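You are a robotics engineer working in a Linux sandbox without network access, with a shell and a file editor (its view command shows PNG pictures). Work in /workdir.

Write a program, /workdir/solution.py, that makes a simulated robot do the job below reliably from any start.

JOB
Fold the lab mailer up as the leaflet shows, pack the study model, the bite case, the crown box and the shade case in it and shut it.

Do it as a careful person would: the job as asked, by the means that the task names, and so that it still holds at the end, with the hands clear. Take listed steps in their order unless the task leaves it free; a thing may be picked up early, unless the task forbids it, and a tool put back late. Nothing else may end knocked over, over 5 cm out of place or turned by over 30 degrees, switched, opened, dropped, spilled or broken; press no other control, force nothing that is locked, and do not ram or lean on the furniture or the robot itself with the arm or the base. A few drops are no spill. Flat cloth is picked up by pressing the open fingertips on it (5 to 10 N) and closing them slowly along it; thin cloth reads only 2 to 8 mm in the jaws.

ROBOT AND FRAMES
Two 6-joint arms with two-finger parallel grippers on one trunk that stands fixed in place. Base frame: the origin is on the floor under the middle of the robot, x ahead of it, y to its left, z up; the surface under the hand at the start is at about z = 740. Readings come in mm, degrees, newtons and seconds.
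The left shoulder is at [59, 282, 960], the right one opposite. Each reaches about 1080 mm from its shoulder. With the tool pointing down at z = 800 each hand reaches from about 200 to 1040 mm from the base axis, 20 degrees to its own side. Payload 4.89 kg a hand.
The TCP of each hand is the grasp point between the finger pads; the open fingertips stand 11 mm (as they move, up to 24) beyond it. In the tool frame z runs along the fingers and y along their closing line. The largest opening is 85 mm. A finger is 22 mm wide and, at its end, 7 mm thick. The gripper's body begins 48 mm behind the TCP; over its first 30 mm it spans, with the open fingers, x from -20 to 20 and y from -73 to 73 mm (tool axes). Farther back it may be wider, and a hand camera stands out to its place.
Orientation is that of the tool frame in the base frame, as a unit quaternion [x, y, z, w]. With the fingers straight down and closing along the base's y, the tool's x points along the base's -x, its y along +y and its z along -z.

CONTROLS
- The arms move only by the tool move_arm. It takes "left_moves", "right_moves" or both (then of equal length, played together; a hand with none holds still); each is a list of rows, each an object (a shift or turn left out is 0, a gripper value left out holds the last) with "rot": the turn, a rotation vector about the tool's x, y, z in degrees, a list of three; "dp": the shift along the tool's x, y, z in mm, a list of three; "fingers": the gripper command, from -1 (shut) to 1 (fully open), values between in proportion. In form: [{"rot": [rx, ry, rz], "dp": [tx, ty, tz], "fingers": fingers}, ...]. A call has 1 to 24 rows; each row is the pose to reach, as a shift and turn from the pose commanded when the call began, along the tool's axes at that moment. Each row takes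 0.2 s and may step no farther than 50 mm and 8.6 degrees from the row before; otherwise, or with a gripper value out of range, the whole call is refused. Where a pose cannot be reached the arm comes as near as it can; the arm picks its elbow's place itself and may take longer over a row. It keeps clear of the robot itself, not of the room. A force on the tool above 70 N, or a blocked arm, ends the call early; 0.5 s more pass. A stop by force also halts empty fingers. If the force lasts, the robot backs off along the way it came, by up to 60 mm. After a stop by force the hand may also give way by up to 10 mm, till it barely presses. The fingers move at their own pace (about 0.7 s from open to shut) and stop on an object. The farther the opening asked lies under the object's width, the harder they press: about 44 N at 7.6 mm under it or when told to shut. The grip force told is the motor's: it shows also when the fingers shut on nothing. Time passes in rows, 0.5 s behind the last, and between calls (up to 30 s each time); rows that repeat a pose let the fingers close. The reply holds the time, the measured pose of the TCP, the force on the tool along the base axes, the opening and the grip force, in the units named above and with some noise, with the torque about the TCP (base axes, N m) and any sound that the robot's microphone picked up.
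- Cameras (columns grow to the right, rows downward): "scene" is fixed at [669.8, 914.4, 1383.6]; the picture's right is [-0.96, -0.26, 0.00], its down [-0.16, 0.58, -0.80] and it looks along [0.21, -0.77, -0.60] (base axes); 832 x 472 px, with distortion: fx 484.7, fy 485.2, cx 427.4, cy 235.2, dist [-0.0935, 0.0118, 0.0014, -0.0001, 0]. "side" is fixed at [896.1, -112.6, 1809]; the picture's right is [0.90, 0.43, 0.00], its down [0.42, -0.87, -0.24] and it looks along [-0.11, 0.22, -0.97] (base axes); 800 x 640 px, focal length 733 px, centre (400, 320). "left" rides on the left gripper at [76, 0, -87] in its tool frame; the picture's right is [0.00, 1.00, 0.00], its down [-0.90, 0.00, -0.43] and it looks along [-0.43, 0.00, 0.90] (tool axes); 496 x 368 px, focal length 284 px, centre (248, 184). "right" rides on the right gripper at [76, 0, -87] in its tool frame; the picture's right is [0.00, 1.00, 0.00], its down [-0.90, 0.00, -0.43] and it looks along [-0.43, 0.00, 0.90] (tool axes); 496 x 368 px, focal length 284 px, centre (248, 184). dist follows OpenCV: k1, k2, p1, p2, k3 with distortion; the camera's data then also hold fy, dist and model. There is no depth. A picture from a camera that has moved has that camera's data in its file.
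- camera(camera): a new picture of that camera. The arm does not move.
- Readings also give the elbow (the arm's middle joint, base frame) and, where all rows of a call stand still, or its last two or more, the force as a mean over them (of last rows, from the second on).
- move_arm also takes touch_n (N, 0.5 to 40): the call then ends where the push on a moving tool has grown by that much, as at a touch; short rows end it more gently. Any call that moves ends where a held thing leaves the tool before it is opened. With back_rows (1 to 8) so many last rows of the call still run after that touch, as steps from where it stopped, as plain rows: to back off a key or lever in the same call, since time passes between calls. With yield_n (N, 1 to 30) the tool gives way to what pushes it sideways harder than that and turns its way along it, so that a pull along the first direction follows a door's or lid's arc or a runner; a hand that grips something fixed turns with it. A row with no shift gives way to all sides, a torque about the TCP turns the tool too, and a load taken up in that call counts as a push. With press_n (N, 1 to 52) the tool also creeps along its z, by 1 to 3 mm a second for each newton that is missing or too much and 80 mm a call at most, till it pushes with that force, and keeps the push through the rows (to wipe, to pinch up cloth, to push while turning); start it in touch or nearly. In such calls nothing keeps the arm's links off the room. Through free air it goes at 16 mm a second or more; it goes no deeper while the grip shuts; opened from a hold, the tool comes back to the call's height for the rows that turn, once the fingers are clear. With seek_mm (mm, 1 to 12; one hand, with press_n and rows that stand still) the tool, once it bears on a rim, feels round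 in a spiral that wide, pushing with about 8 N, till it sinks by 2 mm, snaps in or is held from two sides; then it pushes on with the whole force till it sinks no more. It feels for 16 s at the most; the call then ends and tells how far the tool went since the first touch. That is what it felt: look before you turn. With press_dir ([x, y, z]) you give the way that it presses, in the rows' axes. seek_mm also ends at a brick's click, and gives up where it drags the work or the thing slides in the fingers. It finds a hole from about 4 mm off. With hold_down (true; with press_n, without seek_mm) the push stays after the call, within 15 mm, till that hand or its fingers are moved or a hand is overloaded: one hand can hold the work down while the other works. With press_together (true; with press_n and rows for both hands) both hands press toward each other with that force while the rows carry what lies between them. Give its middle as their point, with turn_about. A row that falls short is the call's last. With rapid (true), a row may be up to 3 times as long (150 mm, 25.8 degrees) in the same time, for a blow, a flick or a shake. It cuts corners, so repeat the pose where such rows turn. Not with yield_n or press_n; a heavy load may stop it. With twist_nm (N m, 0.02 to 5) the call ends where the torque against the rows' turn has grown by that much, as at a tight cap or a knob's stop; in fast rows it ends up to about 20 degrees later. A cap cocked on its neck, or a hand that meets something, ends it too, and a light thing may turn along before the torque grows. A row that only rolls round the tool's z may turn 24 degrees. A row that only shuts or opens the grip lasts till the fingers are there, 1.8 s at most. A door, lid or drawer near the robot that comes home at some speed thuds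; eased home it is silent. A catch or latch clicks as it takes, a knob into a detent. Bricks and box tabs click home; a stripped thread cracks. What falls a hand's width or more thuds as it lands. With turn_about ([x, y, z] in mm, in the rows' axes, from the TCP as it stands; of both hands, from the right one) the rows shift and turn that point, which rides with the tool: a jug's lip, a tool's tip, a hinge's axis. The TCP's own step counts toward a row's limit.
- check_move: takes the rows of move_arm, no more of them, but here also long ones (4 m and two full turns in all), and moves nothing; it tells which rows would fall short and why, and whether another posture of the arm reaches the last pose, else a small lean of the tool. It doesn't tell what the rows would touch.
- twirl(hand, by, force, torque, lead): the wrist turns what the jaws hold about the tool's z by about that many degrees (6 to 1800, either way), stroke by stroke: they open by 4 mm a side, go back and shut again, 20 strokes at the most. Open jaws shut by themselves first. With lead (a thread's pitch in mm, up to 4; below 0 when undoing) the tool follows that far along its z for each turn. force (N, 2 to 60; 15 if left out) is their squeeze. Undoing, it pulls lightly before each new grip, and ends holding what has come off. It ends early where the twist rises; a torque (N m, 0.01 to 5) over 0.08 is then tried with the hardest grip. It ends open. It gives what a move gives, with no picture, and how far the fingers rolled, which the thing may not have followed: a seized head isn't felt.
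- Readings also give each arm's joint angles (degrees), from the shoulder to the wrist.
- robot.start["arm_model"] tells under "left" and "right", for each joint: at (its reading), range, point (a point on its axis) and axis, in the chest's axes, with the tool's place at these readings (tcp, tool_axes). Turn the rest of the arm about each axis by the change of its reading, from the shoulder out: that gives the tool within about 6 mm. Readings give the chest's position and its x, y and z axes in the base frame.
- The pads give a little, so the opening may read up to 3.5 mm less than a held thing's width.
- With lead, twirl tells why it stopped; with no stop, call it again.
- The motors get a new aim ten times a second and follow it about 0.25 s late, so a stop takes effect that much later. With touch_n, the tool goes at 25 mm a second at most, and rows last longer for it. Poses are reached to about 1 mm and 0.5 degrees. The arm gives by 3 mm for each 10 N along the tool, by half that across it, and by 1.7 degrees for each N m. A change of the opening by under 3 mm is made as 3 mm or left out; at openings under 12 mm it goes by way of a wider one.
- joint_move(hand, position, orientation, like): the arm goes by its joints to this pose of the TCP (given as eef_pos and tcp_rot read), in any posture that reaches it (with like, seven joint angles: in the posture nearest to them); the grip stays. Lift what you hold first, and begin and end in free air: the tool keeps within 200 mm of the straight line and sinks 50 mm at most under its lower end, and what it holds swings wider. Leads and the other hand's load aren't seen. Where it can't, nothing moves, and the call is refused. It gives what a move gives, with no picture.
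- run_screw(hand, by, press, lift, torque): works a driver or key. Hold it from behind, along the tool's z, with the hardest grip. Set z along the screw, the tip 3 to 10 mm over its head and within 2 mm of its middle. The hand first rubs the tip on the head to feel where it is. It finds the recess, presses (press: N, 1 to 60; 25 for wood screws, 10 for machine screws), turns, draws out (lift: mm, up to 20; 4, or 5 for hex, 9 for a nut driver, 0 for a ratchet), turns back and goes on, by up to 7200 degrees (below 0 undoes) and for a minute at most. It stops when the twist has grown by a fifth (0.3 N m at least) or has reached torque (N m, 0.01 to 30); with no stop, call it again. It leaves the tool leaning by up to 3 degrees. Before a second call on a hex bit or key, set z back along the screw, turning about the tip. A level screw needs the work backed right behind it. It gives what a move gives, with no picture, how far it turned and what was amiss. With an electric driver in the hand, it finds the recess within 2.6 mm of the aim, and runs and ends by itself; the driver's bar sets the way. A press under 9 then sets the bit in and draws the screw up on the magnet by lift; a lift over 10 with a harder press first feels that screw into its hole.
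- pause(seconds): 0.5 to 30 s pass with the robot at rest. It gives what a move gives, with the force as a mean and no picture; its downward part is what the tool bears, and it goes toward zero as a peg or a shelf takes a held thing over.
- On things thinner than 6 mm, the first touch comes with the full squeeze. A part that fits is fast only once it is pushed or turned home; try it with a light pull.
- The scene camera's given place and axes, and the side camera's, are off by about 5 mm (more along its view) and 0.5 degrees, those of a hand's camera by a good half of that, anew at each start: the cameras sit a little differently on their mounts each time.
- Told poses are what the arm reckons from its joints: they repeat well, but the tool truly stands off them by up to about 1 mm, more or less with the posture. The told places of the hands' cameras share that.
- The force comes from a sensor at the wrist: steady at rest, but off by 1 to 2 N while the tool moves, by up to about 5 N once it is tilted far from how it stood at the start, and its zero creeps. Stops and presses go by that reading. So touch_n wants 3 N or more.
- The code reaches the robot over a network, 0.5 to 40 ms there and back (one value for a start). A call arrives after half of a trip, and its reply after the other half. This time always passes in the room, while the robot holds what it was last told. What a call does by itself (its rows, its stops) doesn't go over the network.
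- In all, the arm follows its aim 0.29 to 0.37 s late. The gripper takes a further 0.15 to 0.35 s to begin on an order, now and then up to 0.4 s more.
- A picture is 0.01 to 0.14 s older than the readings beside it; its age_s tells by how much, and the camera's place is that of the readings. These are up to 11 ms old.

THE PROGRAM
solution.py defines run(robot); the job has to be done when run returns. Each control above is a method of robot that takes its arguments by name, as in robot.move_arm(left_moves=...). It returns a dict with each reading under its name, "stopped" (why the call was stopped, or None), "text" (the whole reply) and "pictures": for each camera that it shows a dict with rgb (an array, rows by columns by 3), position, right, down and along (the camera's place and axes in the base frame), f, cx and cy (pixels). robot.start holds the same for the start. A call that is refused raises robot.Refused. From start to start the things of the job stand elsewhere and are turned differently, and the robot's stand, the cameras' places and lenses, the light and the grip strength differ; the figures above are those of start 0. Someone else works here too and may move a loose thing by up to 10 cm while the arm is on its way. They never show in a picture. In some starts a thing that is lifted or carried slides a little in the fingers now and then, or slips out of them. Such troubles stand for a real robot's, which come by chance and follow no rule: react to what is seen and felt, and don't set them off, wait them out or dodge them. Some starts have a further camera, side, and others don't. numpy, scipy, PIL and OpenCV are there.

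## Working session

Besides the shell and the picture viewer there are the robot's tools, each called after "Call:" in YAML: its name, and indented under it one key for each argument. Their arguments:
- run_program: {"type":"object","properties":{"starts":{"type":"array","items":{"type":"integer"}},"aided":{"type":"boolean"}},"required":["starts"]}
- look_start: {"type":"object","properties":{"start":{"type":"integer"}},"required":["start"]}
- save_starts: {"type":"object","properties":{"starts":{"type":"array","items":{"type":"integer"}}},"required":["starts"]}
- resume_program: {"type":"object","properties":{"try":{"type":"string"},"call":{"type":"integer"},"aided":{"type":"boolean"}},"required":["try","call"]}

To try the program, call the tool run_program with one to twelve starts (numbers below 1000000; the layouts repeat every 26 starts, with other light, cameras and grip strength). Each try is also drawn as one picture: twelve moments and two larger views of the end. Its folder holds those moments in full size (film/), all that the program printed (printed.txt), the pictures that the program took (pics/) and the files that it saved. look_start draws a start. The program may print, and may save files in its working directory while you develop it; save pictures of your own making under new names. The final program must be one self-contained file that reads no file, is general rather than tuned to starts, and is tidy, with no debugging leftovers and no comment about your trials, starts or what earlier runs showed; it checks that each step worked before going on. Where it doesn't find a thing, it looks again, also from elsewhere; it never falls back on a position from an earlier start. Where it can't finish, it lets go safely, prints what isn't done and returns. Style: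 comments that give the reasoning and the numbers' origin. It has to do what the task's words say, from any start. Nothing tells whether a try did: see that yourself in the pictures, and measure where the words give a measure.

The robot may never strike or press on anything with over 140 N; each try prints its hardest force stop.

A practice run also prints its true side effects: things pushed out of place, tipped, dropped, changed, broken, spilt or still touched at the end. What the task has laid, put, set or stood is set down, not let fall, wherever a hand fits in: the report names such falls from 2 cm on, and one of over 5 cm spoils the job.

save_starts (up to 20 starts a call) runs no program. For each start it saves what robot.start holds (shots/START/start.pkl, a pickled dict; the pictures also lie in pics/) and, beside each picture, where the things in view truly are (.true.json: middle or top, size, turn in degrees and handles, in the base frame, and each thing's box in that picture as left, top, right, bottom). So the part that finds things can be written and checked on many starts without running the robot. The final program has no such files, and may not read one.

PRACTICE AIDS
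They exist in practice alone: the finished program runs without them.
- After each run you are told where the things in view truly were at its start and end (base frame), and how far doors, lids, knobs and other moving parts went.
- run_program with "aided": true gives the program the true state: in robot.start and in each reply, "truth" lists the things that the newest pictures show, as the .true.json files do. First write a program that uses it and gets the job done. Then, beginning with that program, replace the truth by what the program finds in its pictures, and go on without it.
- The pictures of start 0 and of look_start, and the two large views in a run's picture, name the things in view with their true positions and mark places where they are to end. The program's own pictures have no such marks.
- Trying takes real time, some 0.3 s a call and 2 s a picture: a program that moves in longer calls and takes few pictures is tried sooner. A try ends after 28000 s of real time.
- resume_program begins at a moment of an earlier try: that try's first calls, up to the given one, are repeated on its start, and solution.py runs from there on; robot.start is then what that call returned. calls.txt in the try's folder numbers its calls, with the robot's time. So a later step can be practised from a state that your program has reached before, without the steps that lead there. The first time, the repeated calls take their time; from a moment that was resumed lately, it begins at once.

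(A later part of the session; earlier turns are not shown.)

View /workdir/v/a.png

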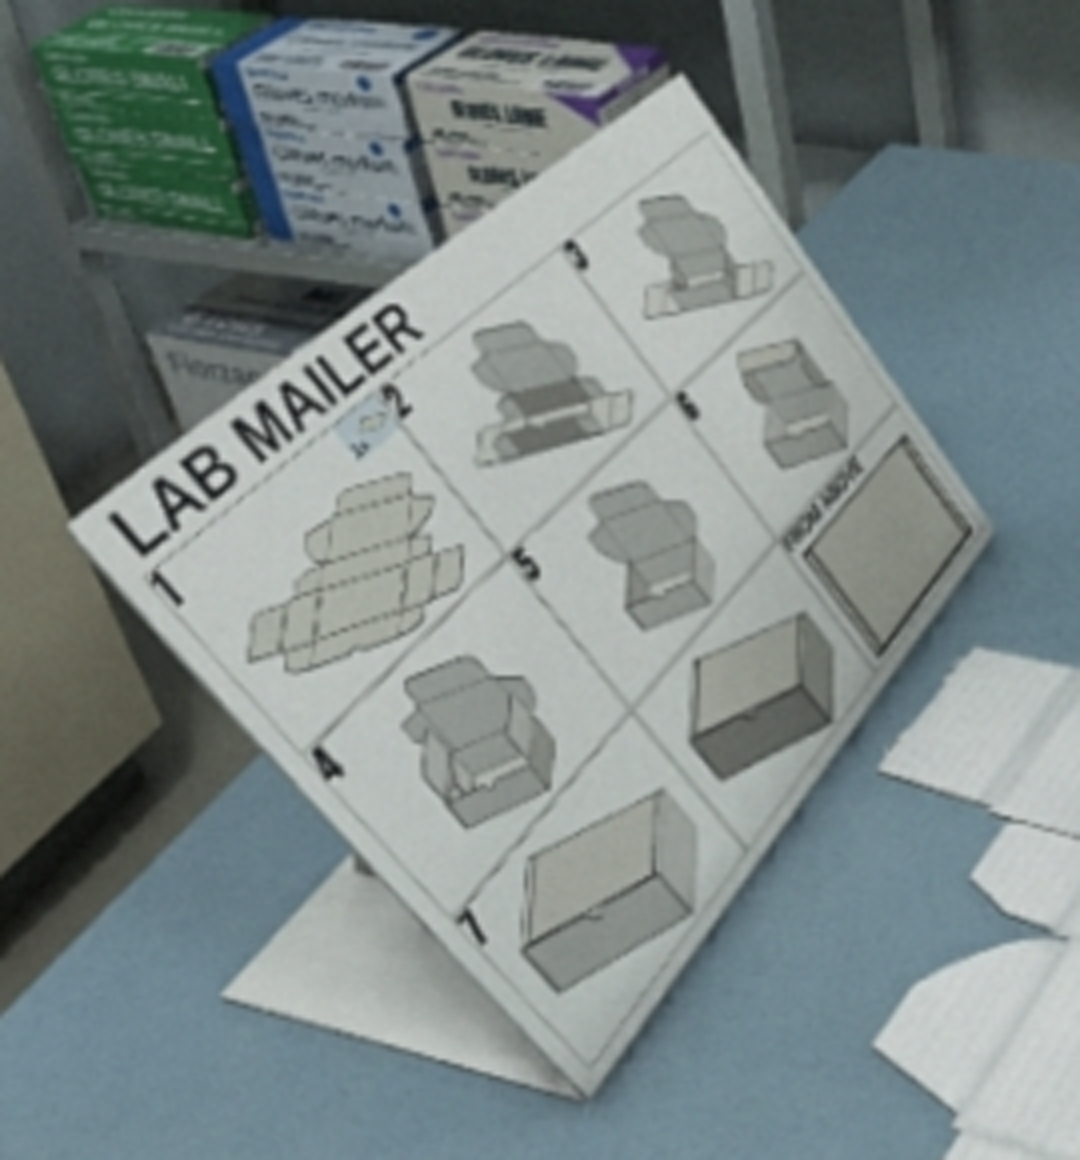

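View /workdir/v/b.png

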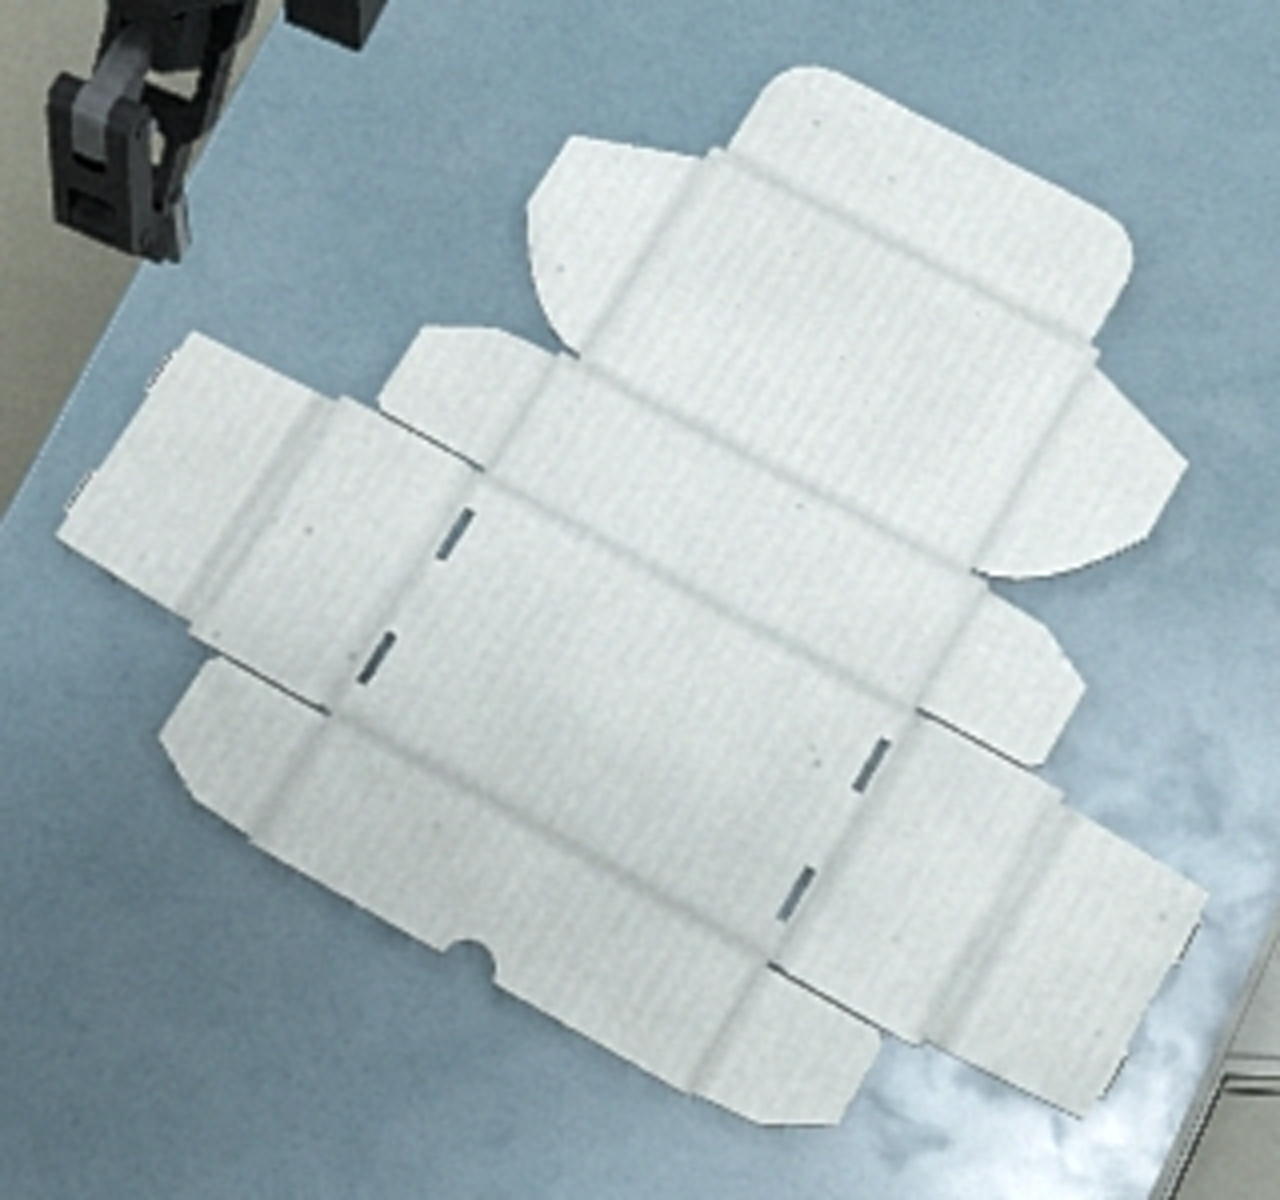

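```bash
cd /workdir; cat > geo0.py <<'E'
import pickle,json,glob,numpy as np
from collections import defaultdict
D=defaultdict(list)
for i in range(26):
    s=pickle.load(open(f'shots/{i}/start.pkl','rb'))
    th={}
    for f in glob.glob(f'shots/{i}/pics/*.true.json'):
        for t in json.load(open(f))['things']: th[t['name']]=t
    m=th['lab mailer']; tr=th.get('yellow job tray')
    print(i,list(s['pictures']),m['centre'],m['size'],m['yaw'],'tray',tr and (tr['centre'],tr['yaw']), 'scene',s['pictures']['scene']['position'], s['pictures']['scene']['rgb'].shape,s['pictures']['left']['rgb'].shape,s['pictures']['left']['f'],[n for n in th if not n.startswith('lab') and n not in ['yellow job tray','study model','bite case','crown box','shade case']])
    a=np.radians(m['yaw']);R=np.array([[np.cos(a),-np.sin(a),0],[np.sin(a),np.cos(a),0],[0,0,1]])
    c=np.array(m['centre']);c[2]=740
    for n,t in th.items():
        if n.startswith('lab mailer '):
            for k in ['centre','top','pivot']:
                if k in t: D[n,k].append(R.T@(np.array(t[k])-c))
            if 'handles' in t: D[n,'h'].append(R.T@(np.array(t['handles'][0])-c))
            if 'axis' in t: D[n,'axis'].append(R.T@(np.array(t['axis']))); D[n,'so'].append(t['shut_open'])
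for k in sorted(D): print(k,len(D[k]),np.mean(D[k],0).round(1),np.std(D[k],0).round(1))
E
python3 geo0.py
```

```text
0 ['scene', 'right', 'left', 'side'] [823.0, 262.0, 741.0] [196.0, 113.0, 3.0] -5.0 tray ([843.0, -121.0, 745.0], -17.0) scene [ 669.8  914.4 1383.6] (472, 832, 3) (368, 496, 3) 283.8 []
1 ['scene', 'right', 'left', 'side'] [751.0, 136.0, 741.0] [196.0, 113.0, 3.0] -122.0 tray ([832.0, -240.0, 745.0], -90.0) scene [ 659.3  692.9 1604.9] (472, 832, 3) (368, 496, 3) 283.8 []
2 ['scene', 'right', 'left', 'side'] [805.0, 176.0, 741.0] [196.0, 113.0, 3.0] 40.0 tray ([733.0, -136.0, 745.0], 120.0) scene [ 244.4 -183.5 1664.5] (472, 832, 3) (368, 496, 3) 283.8 []
3 ['scene', 'right', 'left', 'side'] [766.0, 206.0, 741.0] [196.0, 113.0, 3.0] -100.0 tray None scene [1386.6 -171.9 1582.5] (472, 832, 3) (368, 496, 3) 283.8 []
4 ['scene', 'right', 'left', 'side'] [828.0, 140.0, 741.0] [196.0, 113.0, 3.0] 32.0 tray ([709.0, -223.0, 745.0], 67.0) scene [ 637.8 -495.6 1604.1] (472, 832, 3) (368, 496, 3) 283.8 []
5 ['scene', 'right', 'left', 'side'] [797.0, 173.0, 741.0] [196.0, 113.0, 3.0] 40.0 tray ([750.0, -164.0, 745.0], -29.0) scene [ 737.1  702.3 1577.5] (472, 832, 3) (368, 496, 3) 283.8 []
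6 ['scene', 'right', 'left', 'side'] [867.0, 160.0, 741.0] [196.0, 113.0, 3.0] 38.0 tray ([747.0, -205.0, 745.0], -167.0) scene [ 776.1  638.4 1666. ] (472, 832, 3) (368, 496, 3) 283.8 []
7 ['scene', 'right', 'left', 'side'] [847.0, 263.0, 741.0] [196.0, 113.0, 3.0] 55.0 tray ([805.0, -139.0, 745.0], 138.0) scene [ 590.5  621.5 1604. ] (472, 832, 3) (368, 496, 3) 283.8 []
8 ['scene', 'right', 'left', 'side'] [767.0, 160.0, 741.0] [196.0, 113.0, 3.0] -53.0 tray ([717.0, -211.0, 745.0], -28.0) scene [ 691.1  875.4 1363.6] (472, 832, 3) (368, 496, 3) 283.8 []
9 ['scene', 'right', 'left', 'side'] [733.0, 133.0, 741.0] [196.0, 113.0, 3.0] -49.0 tray ([835.0, -185.0, 745.0], -70.0) scene [ 598.2  665.2 1483.7] (472, 832, 3) (368, 496, 3) 283.8 []
10 ['scene', 'right', 'left', 'side'] [762.0, 183.0, 741.0] [196.0, 113.0, 3.0] -76.0 tray None scene [ 625.6  785.1 1376.7] (472, 832, 3) (368, 496, 3) 283.8 []
11 ['scene', 'right', 'left', 'side'] [849.0, 233.0, 741.0] [196.0, 113.0, 3.0] 31.0 tray ([788.0, -130.0, 745.0], -29.0) scene [1422.3  155.5 1569.2] (472, 832, 3) (368, 496, 3) 283.8 []
12 ['scene', 'right', 'left', 'side'] [811.0, 243.0, 741.0] [196.0, 113.0, 3.0] 32.0 tray None scene [ 794.9  903.5 1410.7] (472, 832, 3) (368, 496, 3) 283.8 []
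13 ['scene', 'right', 'left', 'side'] [779.0, 148.0, 741.0] [196.0, 113.0, 3.0] -132.0 tray None scene [ 449.4 -638.  1864.6] (472, 832, 3) (368, 496, 3) 283.8 []
14 ['scene', 'right', 'left', 'side'] [780.0, 317.0, 741.0] [196.0, 113.0, 3.0] -119.0 tray ([806.0, -86.0, 745.0], -176.0) scene [ 603.8 -420.3 1587.3] (472, 832, 3) (368, 496, 3) 283.8 []
15 ['scene', 'right', 'left', 'side'] [860.0, 131.0, 741.0] [196.0, 113.0, 3.0] 45.0 tray ([896.0, -217.0, 745.0], 122.0) scene [ 665.7  584.1 1583.7] (472, 832, 3) (368, 496, 3) 283.8 []
16 ['scene', 'right', 'left', 'side'] [738.0, 270.0, 741.0] [196.0, 113.0, 3.0] -144.0 tray ([723.0, -127.0, 745.0], -172.0) scene [ 554.7  607.  1626.7] (472, 832, 3) (368, 496, 3) 283.8 []
17 ['scene', 'right', 'left', 'side'] [754.0, 88.0, 741.0] [196.0, 113.0, 3.0] -76.0 tray ([809.0, -313.0, 745.0], -2.0) scene [ 454.1  607.8 1393.6] (472, 832, 3) (368, 496, 3) 283.8 []
18 ['scene', 'right', 'left', 'side'] [761.0, 223.0, 741.0] [196.0, 113.0, 3.0] -64.0 tray ([777.0, -89.0, 745.0], -14.0) scene [ 561.9  687.5 1515.9] (472, 832, 3) (368, 496, 3) 283.8 []
19 ['scene', 'right', 'left', 'side'] [810.0, 95.0, 741.0] [196.0, 113.0, 3.0] 17.0 tray ([734.0, -233.0, 745.0], 145.0) scene [ 528.   608.9 1557. ] (472, 832, 3) (368, 496, 3) 283.8 []
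20 ['scene', 'right', 'left', 'side'] [733.0, 200.0, 741.0] [196.0, 113.0, 3.0] -85.0 tray ([709.0, -151.0, 745.0], -178.0) scene [ 587.1 -581.2 1518.4] (472, 832, 3) (368, 496, 3) 283.8 []
21 ['scene', 'right', 'left', 'side'] [861.0, 190.0, 741.0] [196.0, 113.0, 3.0] 54.0 tray None scene [ 785.   744.8 1519.3] (472, 832, 3) (368, 496, 3) 283.8 []
22 ['scene', 'right', 'left', 'side'] [771.0, 107.0, 741.0] [196.0, 113.0, 3.0] -69.0 tray ([716.0, -258.0, 745.0], -86.0) scene [ 587.5 -612.4 1562.3] (472, 832, 3) (368, 496, 3) 283.8 []
23 ['scene', 'right', 'left', 'side'] [737.0, 18.0, 741.0] [196.0, 113.0, 3.0] -109.0 tray None scene [ 604.  526. 1597.] (472, 832, 3) (368, 496, 3) 283.8 []
24 ['scene', 'right', 'left', 'side'] [784.0, 154.0, 741.0] [196.0, 113.0, 3.0] -134.0 tray ([868.0, -187.0, 745.0], -165.0) scene [ 535.3  677.1 1407.1] (472, 832, 3) (368, 496, 3) 283.8 []
25 ['scene', 'right', 'left', 'side'] [826.0, 247.0, 741.0] [196.0, 113.0, 3.0] 7.0 tray None scene [ 578.  -422.9 1625.1] (472, 832, 3) (368, 496, 3) 283.8 []
('lab mailer back wall', 'axis') 24 [1. 0. 0.] [0. 0. 0.]
('lab mailer back wall', 'centre') 24 [-0.1 87.1  1. ] [0.6 0.4 0. ]
('lab mailer back wall', 'pivot') 24 [-0.1 56.5  1. ] [0.5 0.4 0. ]
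('lab mailer back wall', 'so') 24 [90.  0.] [0. 0.]
('lab mailer front wall', 'axis') 17 [-1. -0.  0.] [0. 0. 0.]
('lab mailer front wall', 'centre') 17 [  0.  -86.8   1. ] [0.5 0.4 0. ]
('lab mailer front wall', 'pivot') 17 [ -0.  -56.5   1. ] [0.4 0.5 0. ]
('lab mailer front wall', 'so') 17 [90.  0.] [0. 0.]
('lab mailer inside', 'top') 26 [-0.1  3.9  3. ] [0.4 0.4 0. ]
('lab mailer left back ear', 'axis') 22 [-0.  1.  0.] [0. 0. 0.]
('lab mailer left back ear', 'centre') 22 [-119.9   85.6    1. ] [0.5 0.6 0. ]
('lab mailer left back ear', 'h') 22 [-139.6   81.5    1. ] [0.6 0.6 0. ]
('lab mailer left back ear', 'pivot') 22 [-95.1  87.7   1. ] [0.6 0.4 0. ]
('lab mailer left back ear', 'so') 22 [90.  0.] [0. 0.]
('lab mailer left front ear', 'axis') 20 [-0.  1.  0.] [0. 0. 0.]
('lab mailer left front ear', 'centre') 20 [-119.8  -85.8    1. ] [0.5 0.6 0. ]
('lab mailer left front ear', 'h') 20 [-139.3  -82.     1. ] [0.5 0.6 0. ]
('lab mailer left front ear', 'pivot') 20 [-94.9 -87.9   1. ] [0.6 0.5 0. ]
('lab mailer left front ear', 'so') 20 [90.  0.] [0. 0.]
('lab mailer left inner wall', 'axis') 23 [-0.  1.  0.] [0. 0. 0.]
('lab mailer left inner wall', 'centre') 23 [-196.2   -0.3    1. ] [0.3 0.8 0. ]
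('lab mailer left inner wall', 'h') 23 [-2.184e+02 -2.000e-01  1.000e+00] [0.3 0.9 0. ]
('lab mailer left inner wall', 'pivot') 23 [-166.1   -0.2    1. ] [0.4 0.8 0. ]
('lab mailer left inner wall', 'so') 23 [90.  0.] [0. 0.]
('lab mailer left lid wing', 'axis') 14 [-0.  1.  0.] [0. 0. 0.]
('lab mailer left lid wing', 'centre') 14 [-109.5  172.8    1. ] [0.9 0.7 0. ]
('lab mailer left lid wing', 'h') 14 [-131.1  184.5    1. ] [0.9 0.7 0. ]
('lab mailer left lid wing', 'pivot') 14 [-87.  170.6   1. ] [0.8 0.5 0. ]
('lab mailer left lid wing', 'so') 14 [90.  0.] [0. 0.]
('lab mailer left outer wall', 'axis') 25 [-0.  1.  0.] [0. 0. 0.]
('lab mailer left outer wall', 'centre') 25 [-1.289e+02 -1.000e-01  1.000e+00] [0.4 0.6 0. ]
('lab mailer left outer wall', 'pivot') 25 [-98.4  -0.1   1. ] [0.4 0.5 0. ]
('lab mailer left outer wall', 'so') 25 [90.  0.] [0. 0.]
('lab mailer left wall top', 'axis') 23 [-0.  1.  0.] [0. 0. 0.]
('lab mailer left wall top', 'centre') 23 [-163.1   -0.2    1. ] [0.5 0.7 0. ]
('lab mailer left wall top', 'pivot') 23 [-159.3   -0.3    1. ] [0.4 0.8 0. ]
('lab mailer left wall top', 'so') 23 [90.  0.] [0. 0.]
('lab mailer lid', 'axis') 13 [1. 0. 0.] [0. 0. 0.]
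('lab mailer lid', 'centre') 13 [  0.2 172.4   1. ] [1.  0.3 0. ]
('lab mailer lid', 'pivot') 13 [-1.000e-01  1.174e+02  1.000e+00] [0.5 0.3 0. ]
('lab mailer lid', 'so') 13 [90.  0.] [0. 0.]
('lab mailer right back ear', 'axis') 4 [ 0. -1.  0.] [0. 0. 0.]
('lab mailer right back ear', 'centre') 4 [119.7  86.1   1. ] [0.3 0.2 0. ]
('lab mailer right back ear', 'h') 4 [139.1  82.5   1. ] [0.9 0.4 0. ]
('lab mailer right back ear', 'pivot') 4 [94.7 88.2  1. ] [0.8 0.3 0. ]
('lab mailer right back ear', 'so') 4 [90.  0.] [0. 0.]
('lab mailer right front ear', 'axis') 13 [ 0. -1.  0.] [0. 0. 0.]
('lab mailer right front ear', 'centre') 13 [119.9 -85.4   1. ] [0.3 0.6 0. ]
('lab mailer right front ear', 'h') 13 [139.6 -81.3   1. ] [0.4 0.6 0. ]
('lab mailer right front ear', 'pivot') 13 [ 95.  -87.5   1. ] [0.4 0.6 0. ]
('lab mailer right front ear', 'so') 13 [90.  0.] [0. 0.]
('lab mailer right inner wall', 'axis') 5 [ 0. -1.  0.] [0. 0. 0.]
('lab mailer right inner wall', 'centre') 5 [196.1   1.    1. ] [0.2 0.7 0. ]
('lab mailer right inner wall', 'h') 5 [218.5   1.    1. ] [0.4 0.7 0. ]
('lab mailer right inner wall', 'pivot') 5 [166.1   0.7   1. ] [0.3 0.2 0. ]
('lab mailer right inner wall', 'so') 5 [90.  0.] [0. 0.]
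('lab mailer right lid wing', 'axis') 7 [-0. -1.  0.] [0. 0. 0.]
('lab mailer right lid wing', 'centre') 7 [109.3 173.1   1. ] [0.6 0.5 0. ]
('lab mailer right lid wing', 'h') 7 [131.  184.5   1. ] [0.6 0.6 0. ]
('lab mailer right lid wing', 'pivot') 7 [ 86.9 170.7   1. ] [0.6 0.5 0. ]
('lab mailer right lid wing', 'so') 7 [90.  0.] [0. 0.]
('lab mailer right outer wall', 'axis') 10 [ 0. -1.  0.] [0. 0. 0.]
('lab mailer right outer wall', 'centre') 10 [129.    0.4   1. ] [0.3 0.8 0. ]
('lab mailer right outer wall', 'pivot') 10 [98.3  0.3  1. ] [0.2 0.6 0. ]
('lab mailer right outer wall', 'so') 10 [90.  0.] [0. 0.]
('lab mailer right wall top', 'axis') 8 [ 0. -1.  0.] [0. 0. 0.]
('lab mailer right wall top', 'centre') 8 [162.8   0.7   1. ] [0.3 0.5 0. ]
('lab mailer right wall top', 'pivot') 8 [159.2   0.6   1. ] [0.3 0.6 0. ]
('lab mailer right wall top', 'so') 8 [90.  0.] [0. 0.]
('lab mailer tuck flap', 'axis') 10 [1. 0. 0.] [0. 0. 0.]
('lab mailer tuck flap', 'centre') 10 [-2.000e-01  2.542e+02  1.000e+00] [0.8 0.4 0. ]
('lab mailer tuck flap', 'h') 10 [-2.000e-01  2.731e+02  1.000e+00] [1.  0.4 0. ]
('lab mailer tuck flap', 'pivot') 10 [ -0.4 227.    1. ] [0.8 0.3 0. ]
('lab mailer tuck flap', 'so') 10 [90.  0.] [0. 0.]
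```

```bash
cd /workdir; mkdir -p dev; cat > dev/lib.py <<'E'
import numpy as np, cv2, pickle
from scipy.spatial.transform import Rotation as Rot, Slerp
np.set_printoptions(precision=1, suppress=True, linewidth=200)
def unit(v):
    v=np.asarray(v,float); return v/np.linalg.norm(v)
def pose(p,R):
    T=np.eye(4); T[:3,:3]=R; T[:3,3]=p; return T
def rz(a): return Rot.from_euler('z',a,degrees=True).as_matrix()
def rv(ax,a): return Rot.from_rotvec(unit(ax)*np.radians(a)).as_matrix()
def axes(z,x=None,y=None):
    z=unit(z)
    if x is not None:
        x=np.asarray(x,float); x=unit(x-z*(x@z)); y=np.cross(z,x)
    else:
        y=np.asarray(y,float); y=unit(y-z*(y@z)); x=np.cross(y,z)
    return np.stack([x,y,z],1)
def between(A,B,t):
    r=Rot.from_matrix(A[:3,:3].T@B[:3,:3]).as_rotvec()
    return pose(A[:3,3]*(1-t)+B[:3,3]*t,A[:3,:3]@Rot.from_rotvec(r*t).as_matrix())
def gap(A,B):
    return np.linalg.norm(A[:3,3]-B[:3,3]),np.degrees(Rot.from_matrix(A[:3,:3].T@B[:3,:3]).magnitude())
class Rig:
    def __init__(s,robot):
        s.r=robot; s.last=robot.start; s.cmd={h:s.meas(h) for h in('left','right')}; s.n=0; s.truth={}; s.take(robot.start)
    def meas(s,h): return pose(s.last[h+'_eef_pos'],Rot.from_quat(s.last[h+'_tcp_rot']).as_matrix())
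    def F(s,h): return np.array(s.last[h+'_force'])
    def take(s,rep):
        if 'left_eef_pos' in rep: s.last=rep
        t=rep.get('truth')
        if t:
            if isinstance(t,dict): t=t.get('things',t)
            for x in t: s.truth[x['name']]=x
        return rep
    def cam(s,c):
        s.n+=1
        rep=s.r.camera(camera=c); s.take(rep); return rep['pictures'][c]
    def rows(s,h,Ts,fs):
        inv=np.linalg.inv(s.cmd[h]); out=[]
        for T,f in zip(Ts,fs):
            D=inv@T; row={'dp':D[:3,3].tolist(),'rot':Rot.from_matrix(D[:3,:3]).as_rotvec(degrees=True).tolist()}
            if f is not None: row['fingers']=float(f)
            out.append(row)
        return out
    def play(s,paths,fing=None,**kw):
        """paths: {hand:[T,...]} already in row-size steps"""
        fing=fing or {}
        n=max(len(p) for p in paths.values())
        paths={h:list(p)+[p[-1]]*(n-len(p)) for h,p in paths.items()}
        fs={h:(list(fing[h])+[fing[h][-1]]*(n-len(fing[h])) if isinstance(fing.get(h),(list,np.ndarray)) else [fing.get(h)]*n) for h in paths}
        for i in range(0,n,24):
            a={h+'_moves':s.rows(h,p[i:i+24],fs[h][i:i+24]) for h,p in paths.items()}
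            s.n+=1
            rep=s.take(s.r.move_arm(**a,**kw))
            for h,p in paths.items(): s.cmd[h]=p[i:i+24][-1]
            if rep['stopped'] or 'press_n' in kw:
                if rep['stopped']: print('  STOP',s.n,rep['stopped'])
                for h in paths: s.cmd[h]=s.meas(h)
                if rep['stopped']: break
        return rep
    def line(s,A,B,mm=40,deg=8,n=None):
        d,a=gap(A,B); n=n or max(1,int(np.ceil(max(d/mm,a/deg))))
        return [between(A,B,(i+1)/n) for i in range(n)]
    def go(s,mm=40,deg=8,fing=None,hold=0,kw={},**tg):
        """tg: hand=T or list of T"""
        tg={h:(t if isinstance(t,list) else [t]) for h,t in tg.items()}
        m=max(len(t) for t in tg.values())
        paths={h:[] for h in tg}; cur={h:s.cmd[h] for h in tg}
        for k in range(m):
            nx={h:t[min(k,len(t)-1)] for h,t in tg.items()}
            n=max(len(s.line(cur[h],nx[h],mm,deg)) for h in tg)
            for h in tg: paths[h]+=s.line(cur[h],nx[h],n=n)
            cur=nx
        for h in tg: paths[h]+=[paths[h][-1]]*hold
        return s.play(paths,fing,**kw)
    def grip(s,**f):
        return s.play({h:[s.cmd[h]] for h in f},f)
    def say(s,tag,*hs):
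        for h in hs:
            print(f"[{s.n}] {tag} {h} p",s.meas(h)[:3,3],'err',s.meas(h)[:3,3]-s.cmd[h][:3,3],'%.1f'%gap(s.meas(h),s.cmd[h])[1],'F',s.F(h),'M',s.last[h+'_moment'],'w',s.last[h+'_grip_width'],s.last[h+'_grasp_force'])
    def box(s):
        m=s.truth['lab mailer']; c=m['centre']
        return pose([c[0],c[1],740],rz(m['yaw']))
    def angles(s):
        return {n[11:]:t['now'] for n,t in s.truth.items() if 'now' in t}
CAMR=axes([-0.43,0,0.90],y=[0,1,0])
def look_pose(eye,target,right):
    """tool pose that puts the hand camera at eye, looking at target"""
    Rc=axes(np.array(target,float)-eye,y=right)
    R=Rc@CAMR.T
    return pose(np.array(eye,float)-R@np.array([76,0,-87.]),R)
E
cat > mk.sh <<'E'
#!/bin/bash
cat dev/lib.py "$@" > solution.py
E
chmod +x mk.sh
cat > dev/e1.py <<'E'
def run(robot):
    g=Rig(robot)
    print(type(robot.start.get('truth')), robot.start.get('truth'))
    B=g.box(); c=B[:3,3]
    r=g.go(left=look_pose([800,230,1050],[1200,200,880],[0,1,0]))
    print(r['text']); print(list(r), list(r['pictures']))
    g.say('leaf','left'); g.cam('left')
    g.go(left=look_pose([c[0]+70,c[1],1100],[c[0]+70,c[1],740],[0,1,0])); g.cam('left')
    for bx,by in [(-130,0),(130,0),(0,-30),(0,190)]:
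        p=(B@[bx,by,0,1])[:3]
        g.go(left=look_pose(p+[0,0,200],p,[0,1,0])); g.say('l','left'); g.cam('left')
    g.go(left=pose([700,150,950],axes([0,0,-1],x=[-1,0,0])),fing={'left':-1})
    g.go(right=look_pose([700,-80,1000],[700,150,980],[-1,0,0])); g.say('r','right'); g.cam('right')
    g.go(left=pose([700,150,950],axes([0,0,-1],x=[0,1,0]))); g.cam('right')
    g.grip(left=0); g.cam('right')
    g.grip(left=1); r=g.cam('right')
    g.cam('scene')
E
./mk.sh dev/e1.py
```

```text
(no output)
```

Call:
run_program:
  starts: [3]
  aided: true

```text
start 3: the program ran to its end; ended at 24 s after 22 calls; force stops 0; side effects: none; picture: runs/003_start3/film.png
truly, at the start (base frame, mm): lab mailer middle [766.0, 206.0, 741.0], turned -100.0 degrees; study model middle [845.0, -141.0, 759.0], turned 115.0 degrees; lab mailer inside top [770.0, 206.0, 743.0], turned -100.0 degrees; bite case middle [810.0, -62.0, 758.0], turned 115.0 degrees; crown box middle [774.0, -175.0, 756.0], turned 115.0 degrees; shade case middle [741.0, -94.0, 755.0], turned 115.0 degrees; lab mailer front wall middle [681.0, 221.0, 741.0], turned to 0.0 degrees (shut 90.0, open 0.0); lab mailer left front ear middle [702.0, 339.0, 741.0], turned to -0.0 degrees (shut 90.0, open 0.0); lab mailer left outer wall middle [788.0, 333.0, 741.0], turned to -0.0 degrees (shut 90.0, open 0.0); lab mailer right front ear middle [661.0, 103.0, 741.0], turned to -0.0 degrees (shut 90.0, open 0.0); lab mailer left wall top middle [794.0, 367.0, 741.0], turned to 0.0 degrees (shut 90.0, open 0.0); lab mailer right outer wall middle [744.0, 79.0, 741.0], turned to -0.0 degrees (shut 90.0, open 0.0); lab mailer back wall middle [852.0, 191.0, 741.0], turned to -0.0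 degrees (shut 90.0, open 0.0); lab mailer left inner wall middle [800.0, 400.0, 741.0], turned to 0.0 degrees (shut 90.0, open 0.0); lab mailer left back ear middle [871.0, 310.0, 741.0], turned to 0.0 degrees (shut 90.0, open 0.0); lab mailer right wall top middle [738.0, 46.0, 741.0], turned to 0.0 degrees (shut 90.0, open 0.0)
truly, at the end (base frame, mm): lab mailer middle [766.0, 206.0, 741.0], turned -100.0 degrees; study model middle [845.0, -141.0, 759.0], turned 115.0 degrees; lab mailer inside top [770.0, 206.0, 743.0], turned -100.0 degrees; bite case middle [810.0, -62.0, 758.0], turned 115.0 degrees; crown box middle [774.0, -175.0, 756.0], turned 115.0 degrees; shade case middle [741.0, -94.0, 755.0], turned 115.0 degrees; lab mailer front wall middle [681.0, 221.0, 741.0], turned to 0.0 degrees (shut 90.0, open 0.0); lab mailer right front ear middle [661.0, 103.0, 741.0], turned to -0.0 degrees (shut 90.0, open 0.0); lab mailer right outer wall middle [744.0, 79.0, 741.0], turned to -0.0 degrees (shut 90.0, open 0.0); lab mailer left front ear middle [702.0, 339.0, 741.0], turned to -0.0 degrees (shut 90.0, open 0.0); lab mailer right wall top middle [738.0, 46.0, 741.0], turned to 0.0 degrees (shut 90.0, open 0.0); lab mailer right inner wall middle [732.0, 13.0, 741.0], turned to 0.0 degrees (shut 90.0, open 0.0); lab mailer left outer wall middle [788.0, 333.0, 741.0], turned to -0.0 degrees (shut 90.0, open 0.0); lab mailer back wall middle [852.0, 191.0, 741.0], turned to -0.0 degrees (shut 90.0, open 0.0); lab mailer right back ear middle [830.0, 73.0, 741.0], turned to 0.0 degrees (shut 90.0, open 0.0); lab mailer left wall top middle [794.0, 367.0, 741.0], turned to 0.0 degrees (shut 90.0, open 0.0)
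truly, parts that move: lab mailer front wall turns from 90 (shut) to 0 (open) degrees: 0 at the start, 0 to 0 on the way, 0 at the end; lab mailer left front ear turns from 90 (shut) to 0 (open) degrees: -0 at the start, -0 to -0 on the way, -0 at the end; lab mailer left outer wall turns from 90 (shut) to 0 (open) degrees: -0 at the start, -0 to -0 on the way, -0 at the end; lab mailer right front ear turns from 90 (shut) to 0 (open) degrees: -0 at the start, -0 to -0 on the way, -0 at the end; lab mailer left wall top turns from 90 (shut) to 0 (open) degrees: 0 at the start, 0 to 0 on the way, 0 at the end; lab mailer right outer wall turns from 90 (shut) to 0 (open) degrees: -0 at the start, -0 to -0 on the way, -0 at the end; lab mailer back wall turns from 90 (shut) to 0 (open) degrees: -0 at the start, -0 to -0 on the way, -0 at the end; lab mailer left inner wall turns from 90 (shut) to 0 (open) degrees: 0 at the start, 0 to 0 on the way, 0 at the end
n': [90.0, 0.0]}, {'name': 'lab mailer left inner wall', 'centre': [800.0, 400.0, 741.0], 'handles': [[803.0, 421.0, 741.0]], 'moves': 'turns', 'axis': [0.99, -0.17, 0.0], 'pivot': [794.0, 370.0, 741.0], 'now': 0.0, 'shut_open': [90.0, 0.0]}, {'name': 'lab mailer left back ear', 'centre': [871.0, 310.0, 741.0], 'handles': [[870.0, 330.0, 741.0]], 'moves': 'turns', 'axis': [0.99, -0.17, 0.0], 'pivot': [869.0, 285.0, 741.0], 'now': 0.0, 'shut_open': [90.0, 0.0]}, {'name': 'lab mailer right wall top', 'centre': [738.0, 46.0, 741.0], 'moves': 'turns', 'axis': [-0.99, 0.17, 0.0], 'pivot': [739.0, 49.0, 741.0], 'now': 0.0, 'shut_open': [90.0, 0.0]}]
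time: 2.2
left_eef_pos: [913.8, 223.1, 1035.5]
left_tcp_rot: [0.026, 0.935, -0.026, 0.352]
left_force: [1.2, -1.3, 2.0]
left_moment: [0.07, 0.31, 0.18]
left_grip_width: 85.2
left_grasp_force: 0.1
left_joint angles: [3.8, 38.5, 0.0, 72.6, 152.4, 88.8, 1.2]
left_elbow: [322.8, 395.2, 1292.9]
right_eef_pos: [567.1, -247.6, 1012.2]
right_tcp_rot: [0.001, 1.0, 0.0, 0.0]
right_force: [-0.2, 0.7, -0.7]
right_moment: [-0.11, -0.04, 0.0]
right_grip_width: 85.2
right_grasp_force: 0.1
right_joint angles: [4.3, 6.5, 0.0, 102.6, 109.1, 90.0, 4.3]
right_elbow: [106.9, -408.9, 1381.9]
left joints allow a turn about the tool's z of: [170.0, -170.0]
chest position: [0.1, 0.0, 959.8]
chest axes: [[1.0, -0.0001, -0.0001], [0.0001, 1.0, 0.0], [0.0001, 0.0, 1.0]]
['stopped', 'text', 'time', 'left_eef_pos', 'left_tcp_rot', 'left_force', 'left_moment', 'left_grip_width', 'left_grasp_force', 'left_joint angles', 'left_elbow', 'right_eef_pos', 'right_tcp_rot', 'right_force', 'right_moment', 'right_grip_width', 'right_grasp_force', 'right_joint angles', 'right_elbow', "left joints allow a turn about the tool's z of", 'chest position', 'chest axes', 'truth', 'pictures'] []
[1] leaf left p [ 913.8  223.1 1035.5] err [-0.5  0.8  0.3] 0.3 F [ 1.2 -1.3  2. ] M [0.07, 0.31, 0.18] w 85.2 0.1
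[5] l left p [887.2 337.  833.1] err [67.6  3.   4.4] 18.9 F [-0.1  0.6 -0.2] M [-0.08, 0.0, -0.01] w 85.2 0.0
[7] l left p [841.1  81.1 822.2] err [66.6  3.1 -6.5] 19.0 F [ 0.1  0.7 -0.2] M [-0.11, 0.02, -0.01] w 85.2 0.0
[9] l left p [836.2 213.7 818.2] err [ 68.7   2.5 -10.5] 19.0 F [-0.3 -0.2  0. ] M [0.06, -0.05, -0.01] w 85.2 0.0
[11] l left p [920.5 197.4 846.2] err [-63.7  24.4  17.5] 19.0 F [-0.3  0.4 -0.3] M [-0.04, -0.04, 0.0] w 85.2 0.0
[14] r right p [ 700.5   33.8 1020.9] err [ 0.5  0.3 -0.4] 0.1 F [-1.4 -0.8  1. ] M [0.0, -0.18, -0.05] w 85.2 0.1
```

```bash
cd /workdir; ls runs/003_start3 runs/003_start3/*/; cat runs/003_start3/calls.txt | cut -c1-250; cat > mont.py <<'E'
import sys,cv2,numpy as np
# mont.py out cols scale files...
out,cols,sc=sys.argv[1],int(sys.argv[2]),float(sys.argv[3])
ims=[]
for f in sys.argv[4:]:
    im=cv2.imread(f); im=cv2.resize(im,None,fx=sc,fy=sc,interpolation=cv2.INTER_CUBIC if sc>1 else cv2.INTER_AREA)
    cv2.putText(im,f.split('/')[-1][:-4] if 'pics' in f or 'film' in f else f[-24:],(4,16),0,0.5,(0,0,255),1); ims.append(im)
H=max(i.shape[0] for i in ims);W=max(i.shape[1] for i in ims)
ims=[np.pad(i,((0,H-i.shape[0]),(0,W-i.shape[1]),(0,0))) for i in ims]
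while len(ims)%cols: ims.append(np.zeros_like(ims[0]))
cv2.imwrite(out,np.vstack([np.hstack(ims[k:k+cols]) for k in range(0,len(ims),cols)]))
E
python3 mont.py v/a.png 3 1.2 runs/003_start3/pics/0{0[1-9],[1-9]?}_{left,right}.png
```

```text
runs/003_start3:
calls.txt
film
film.png
pics
printed.txt
solution.py

runs/003_start3/film/:
00_0s.png
01_0s.png
02_6s.png
03_6s.png
04_14s.png
05_14s.png
06_20s.png
07_20s.png
08_24s.png
09_24s.png
10_24s.png
11_24s.png

runs/003_start3/pics/:
000_left.json
000_left.png
000_right.json
000_right.png
000_scene.json
000_scene.png
000_side.json
000_side.png
002_left.json
002_left.png
004_left.json
004_left.png
007_left.json
007_left.png
009_left.json
009_left.png
011_left.json
011_left.png
013_left.json
013_left.png
017_right.json
017_right.png
020_right.json
020_right.png
022_right.json
022_right.png
024_right.json
024_right.png
025_scene.json
025_scene.png
1 2.2 s move_arm
2 2.2 s camera
3 4.3 s move_arm
4 4.3 s camera
5 6.2 s move_arm
6 6.2 s camera
7 8.2 s move_arm
8 8.2 s camera
9 9.7 s move_arm
10 9.7 s camera
11 11.1 s move_arm
12 11.1 s camera
13 13.8 s move_arm
14 17.2 s move_arm
15 17.2 s camera
16 20.3 s move_arm
17 20.3 s camera
18 21.9 s move_arm
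19 22.0 s camera
20 24.0 s move_arm
21 24.0 s camera
22 24.1 s camera[ WARN:0@0.048] global loadsave.cpp:275 findDecoder imread_('runs/003_start3/pics/00[1-9]_right.png'): can't open/read file: check file path/integrity
Traceback (most recent call last):
  File "/workdir/mont.py", line 6, in <module>
    im=cv2.imread(f); im=cv2.resize(im,None,fx=sc,fy=sc,interpolation=cv2.INTER_CUBIC if sc>1 else cv2.INTER_AREA)
                         ~~~~~~~~~~^^^^^^^^^^^^^^^^^^^^^^^^^^^^^^^^^^^^^^^^^^^^^^^^^^^^^^^^^^^^^^^^^^^^^^^^^^^^^^^
cv2.error: OpenCV(4.12.0) /io/opencv/modules/imgproc/src/resize.cpp:4208: error: (-215:Assertion failed) !ssize.empty() in function 'resize'
```

View /workdir/runs/003_start3/film.png

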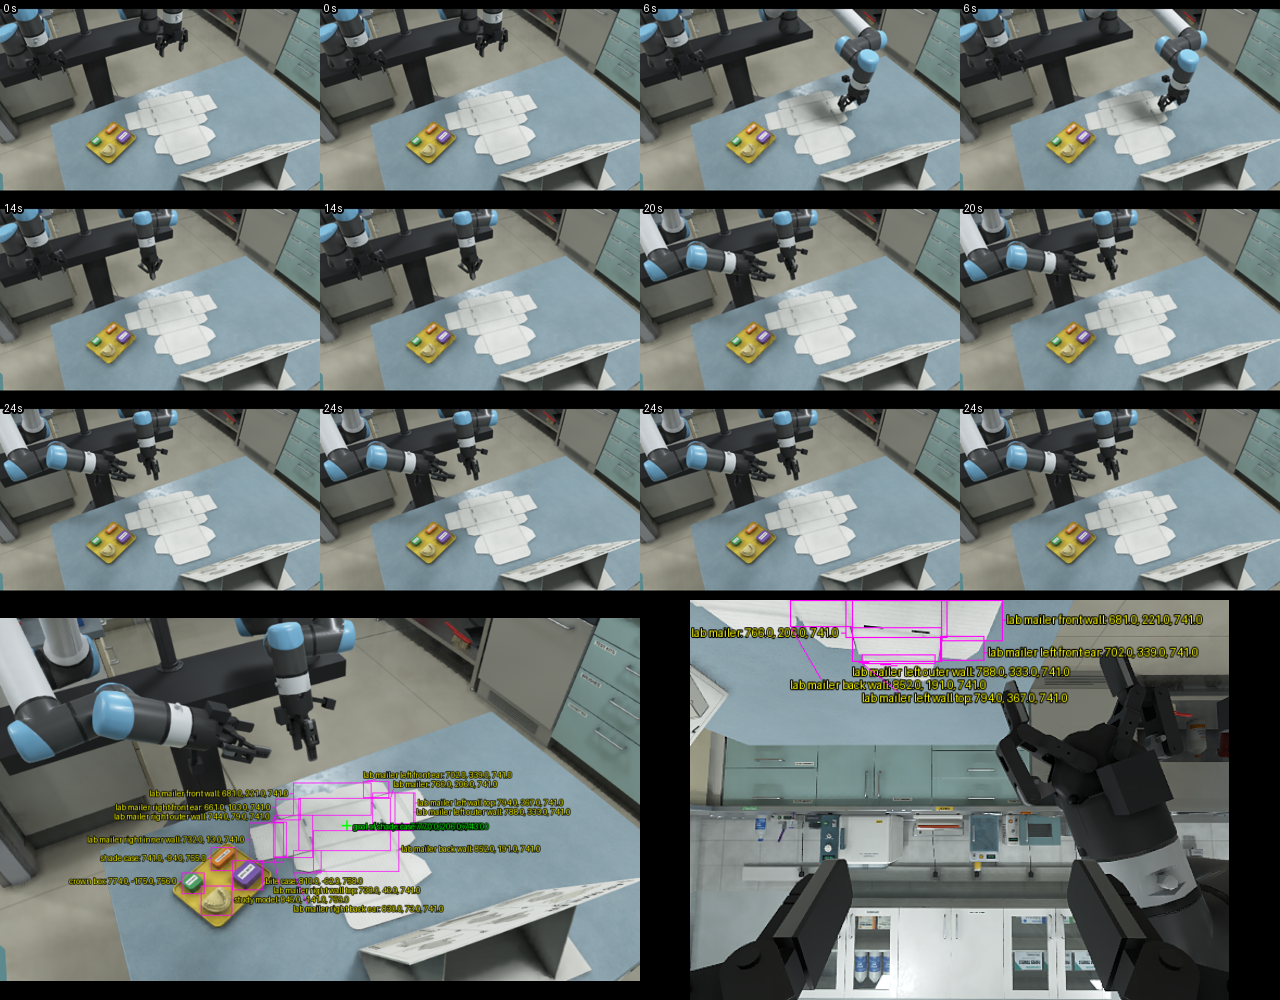

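```bash
cd /workdir; P=runs/003_start3/pics; python3 mont.py v/a.png 3 1.3 $P/004_left.png $P/007_left.png $P/009_left.png $P/011_left.png $P/013_left.png $P/017_right.png $P/020_right.png $P/022_right.png $P/024_right.png; python3 -c "
import cv2
im=cv2.imread('$P/002_left.png'); cv2.imwrite('v/b.png',cv2.resize(im[::-1,::-1],None,fx=3,fy=3,interpolation=cv2.INTER_CUBIC))"
```

```text
(no output)
```

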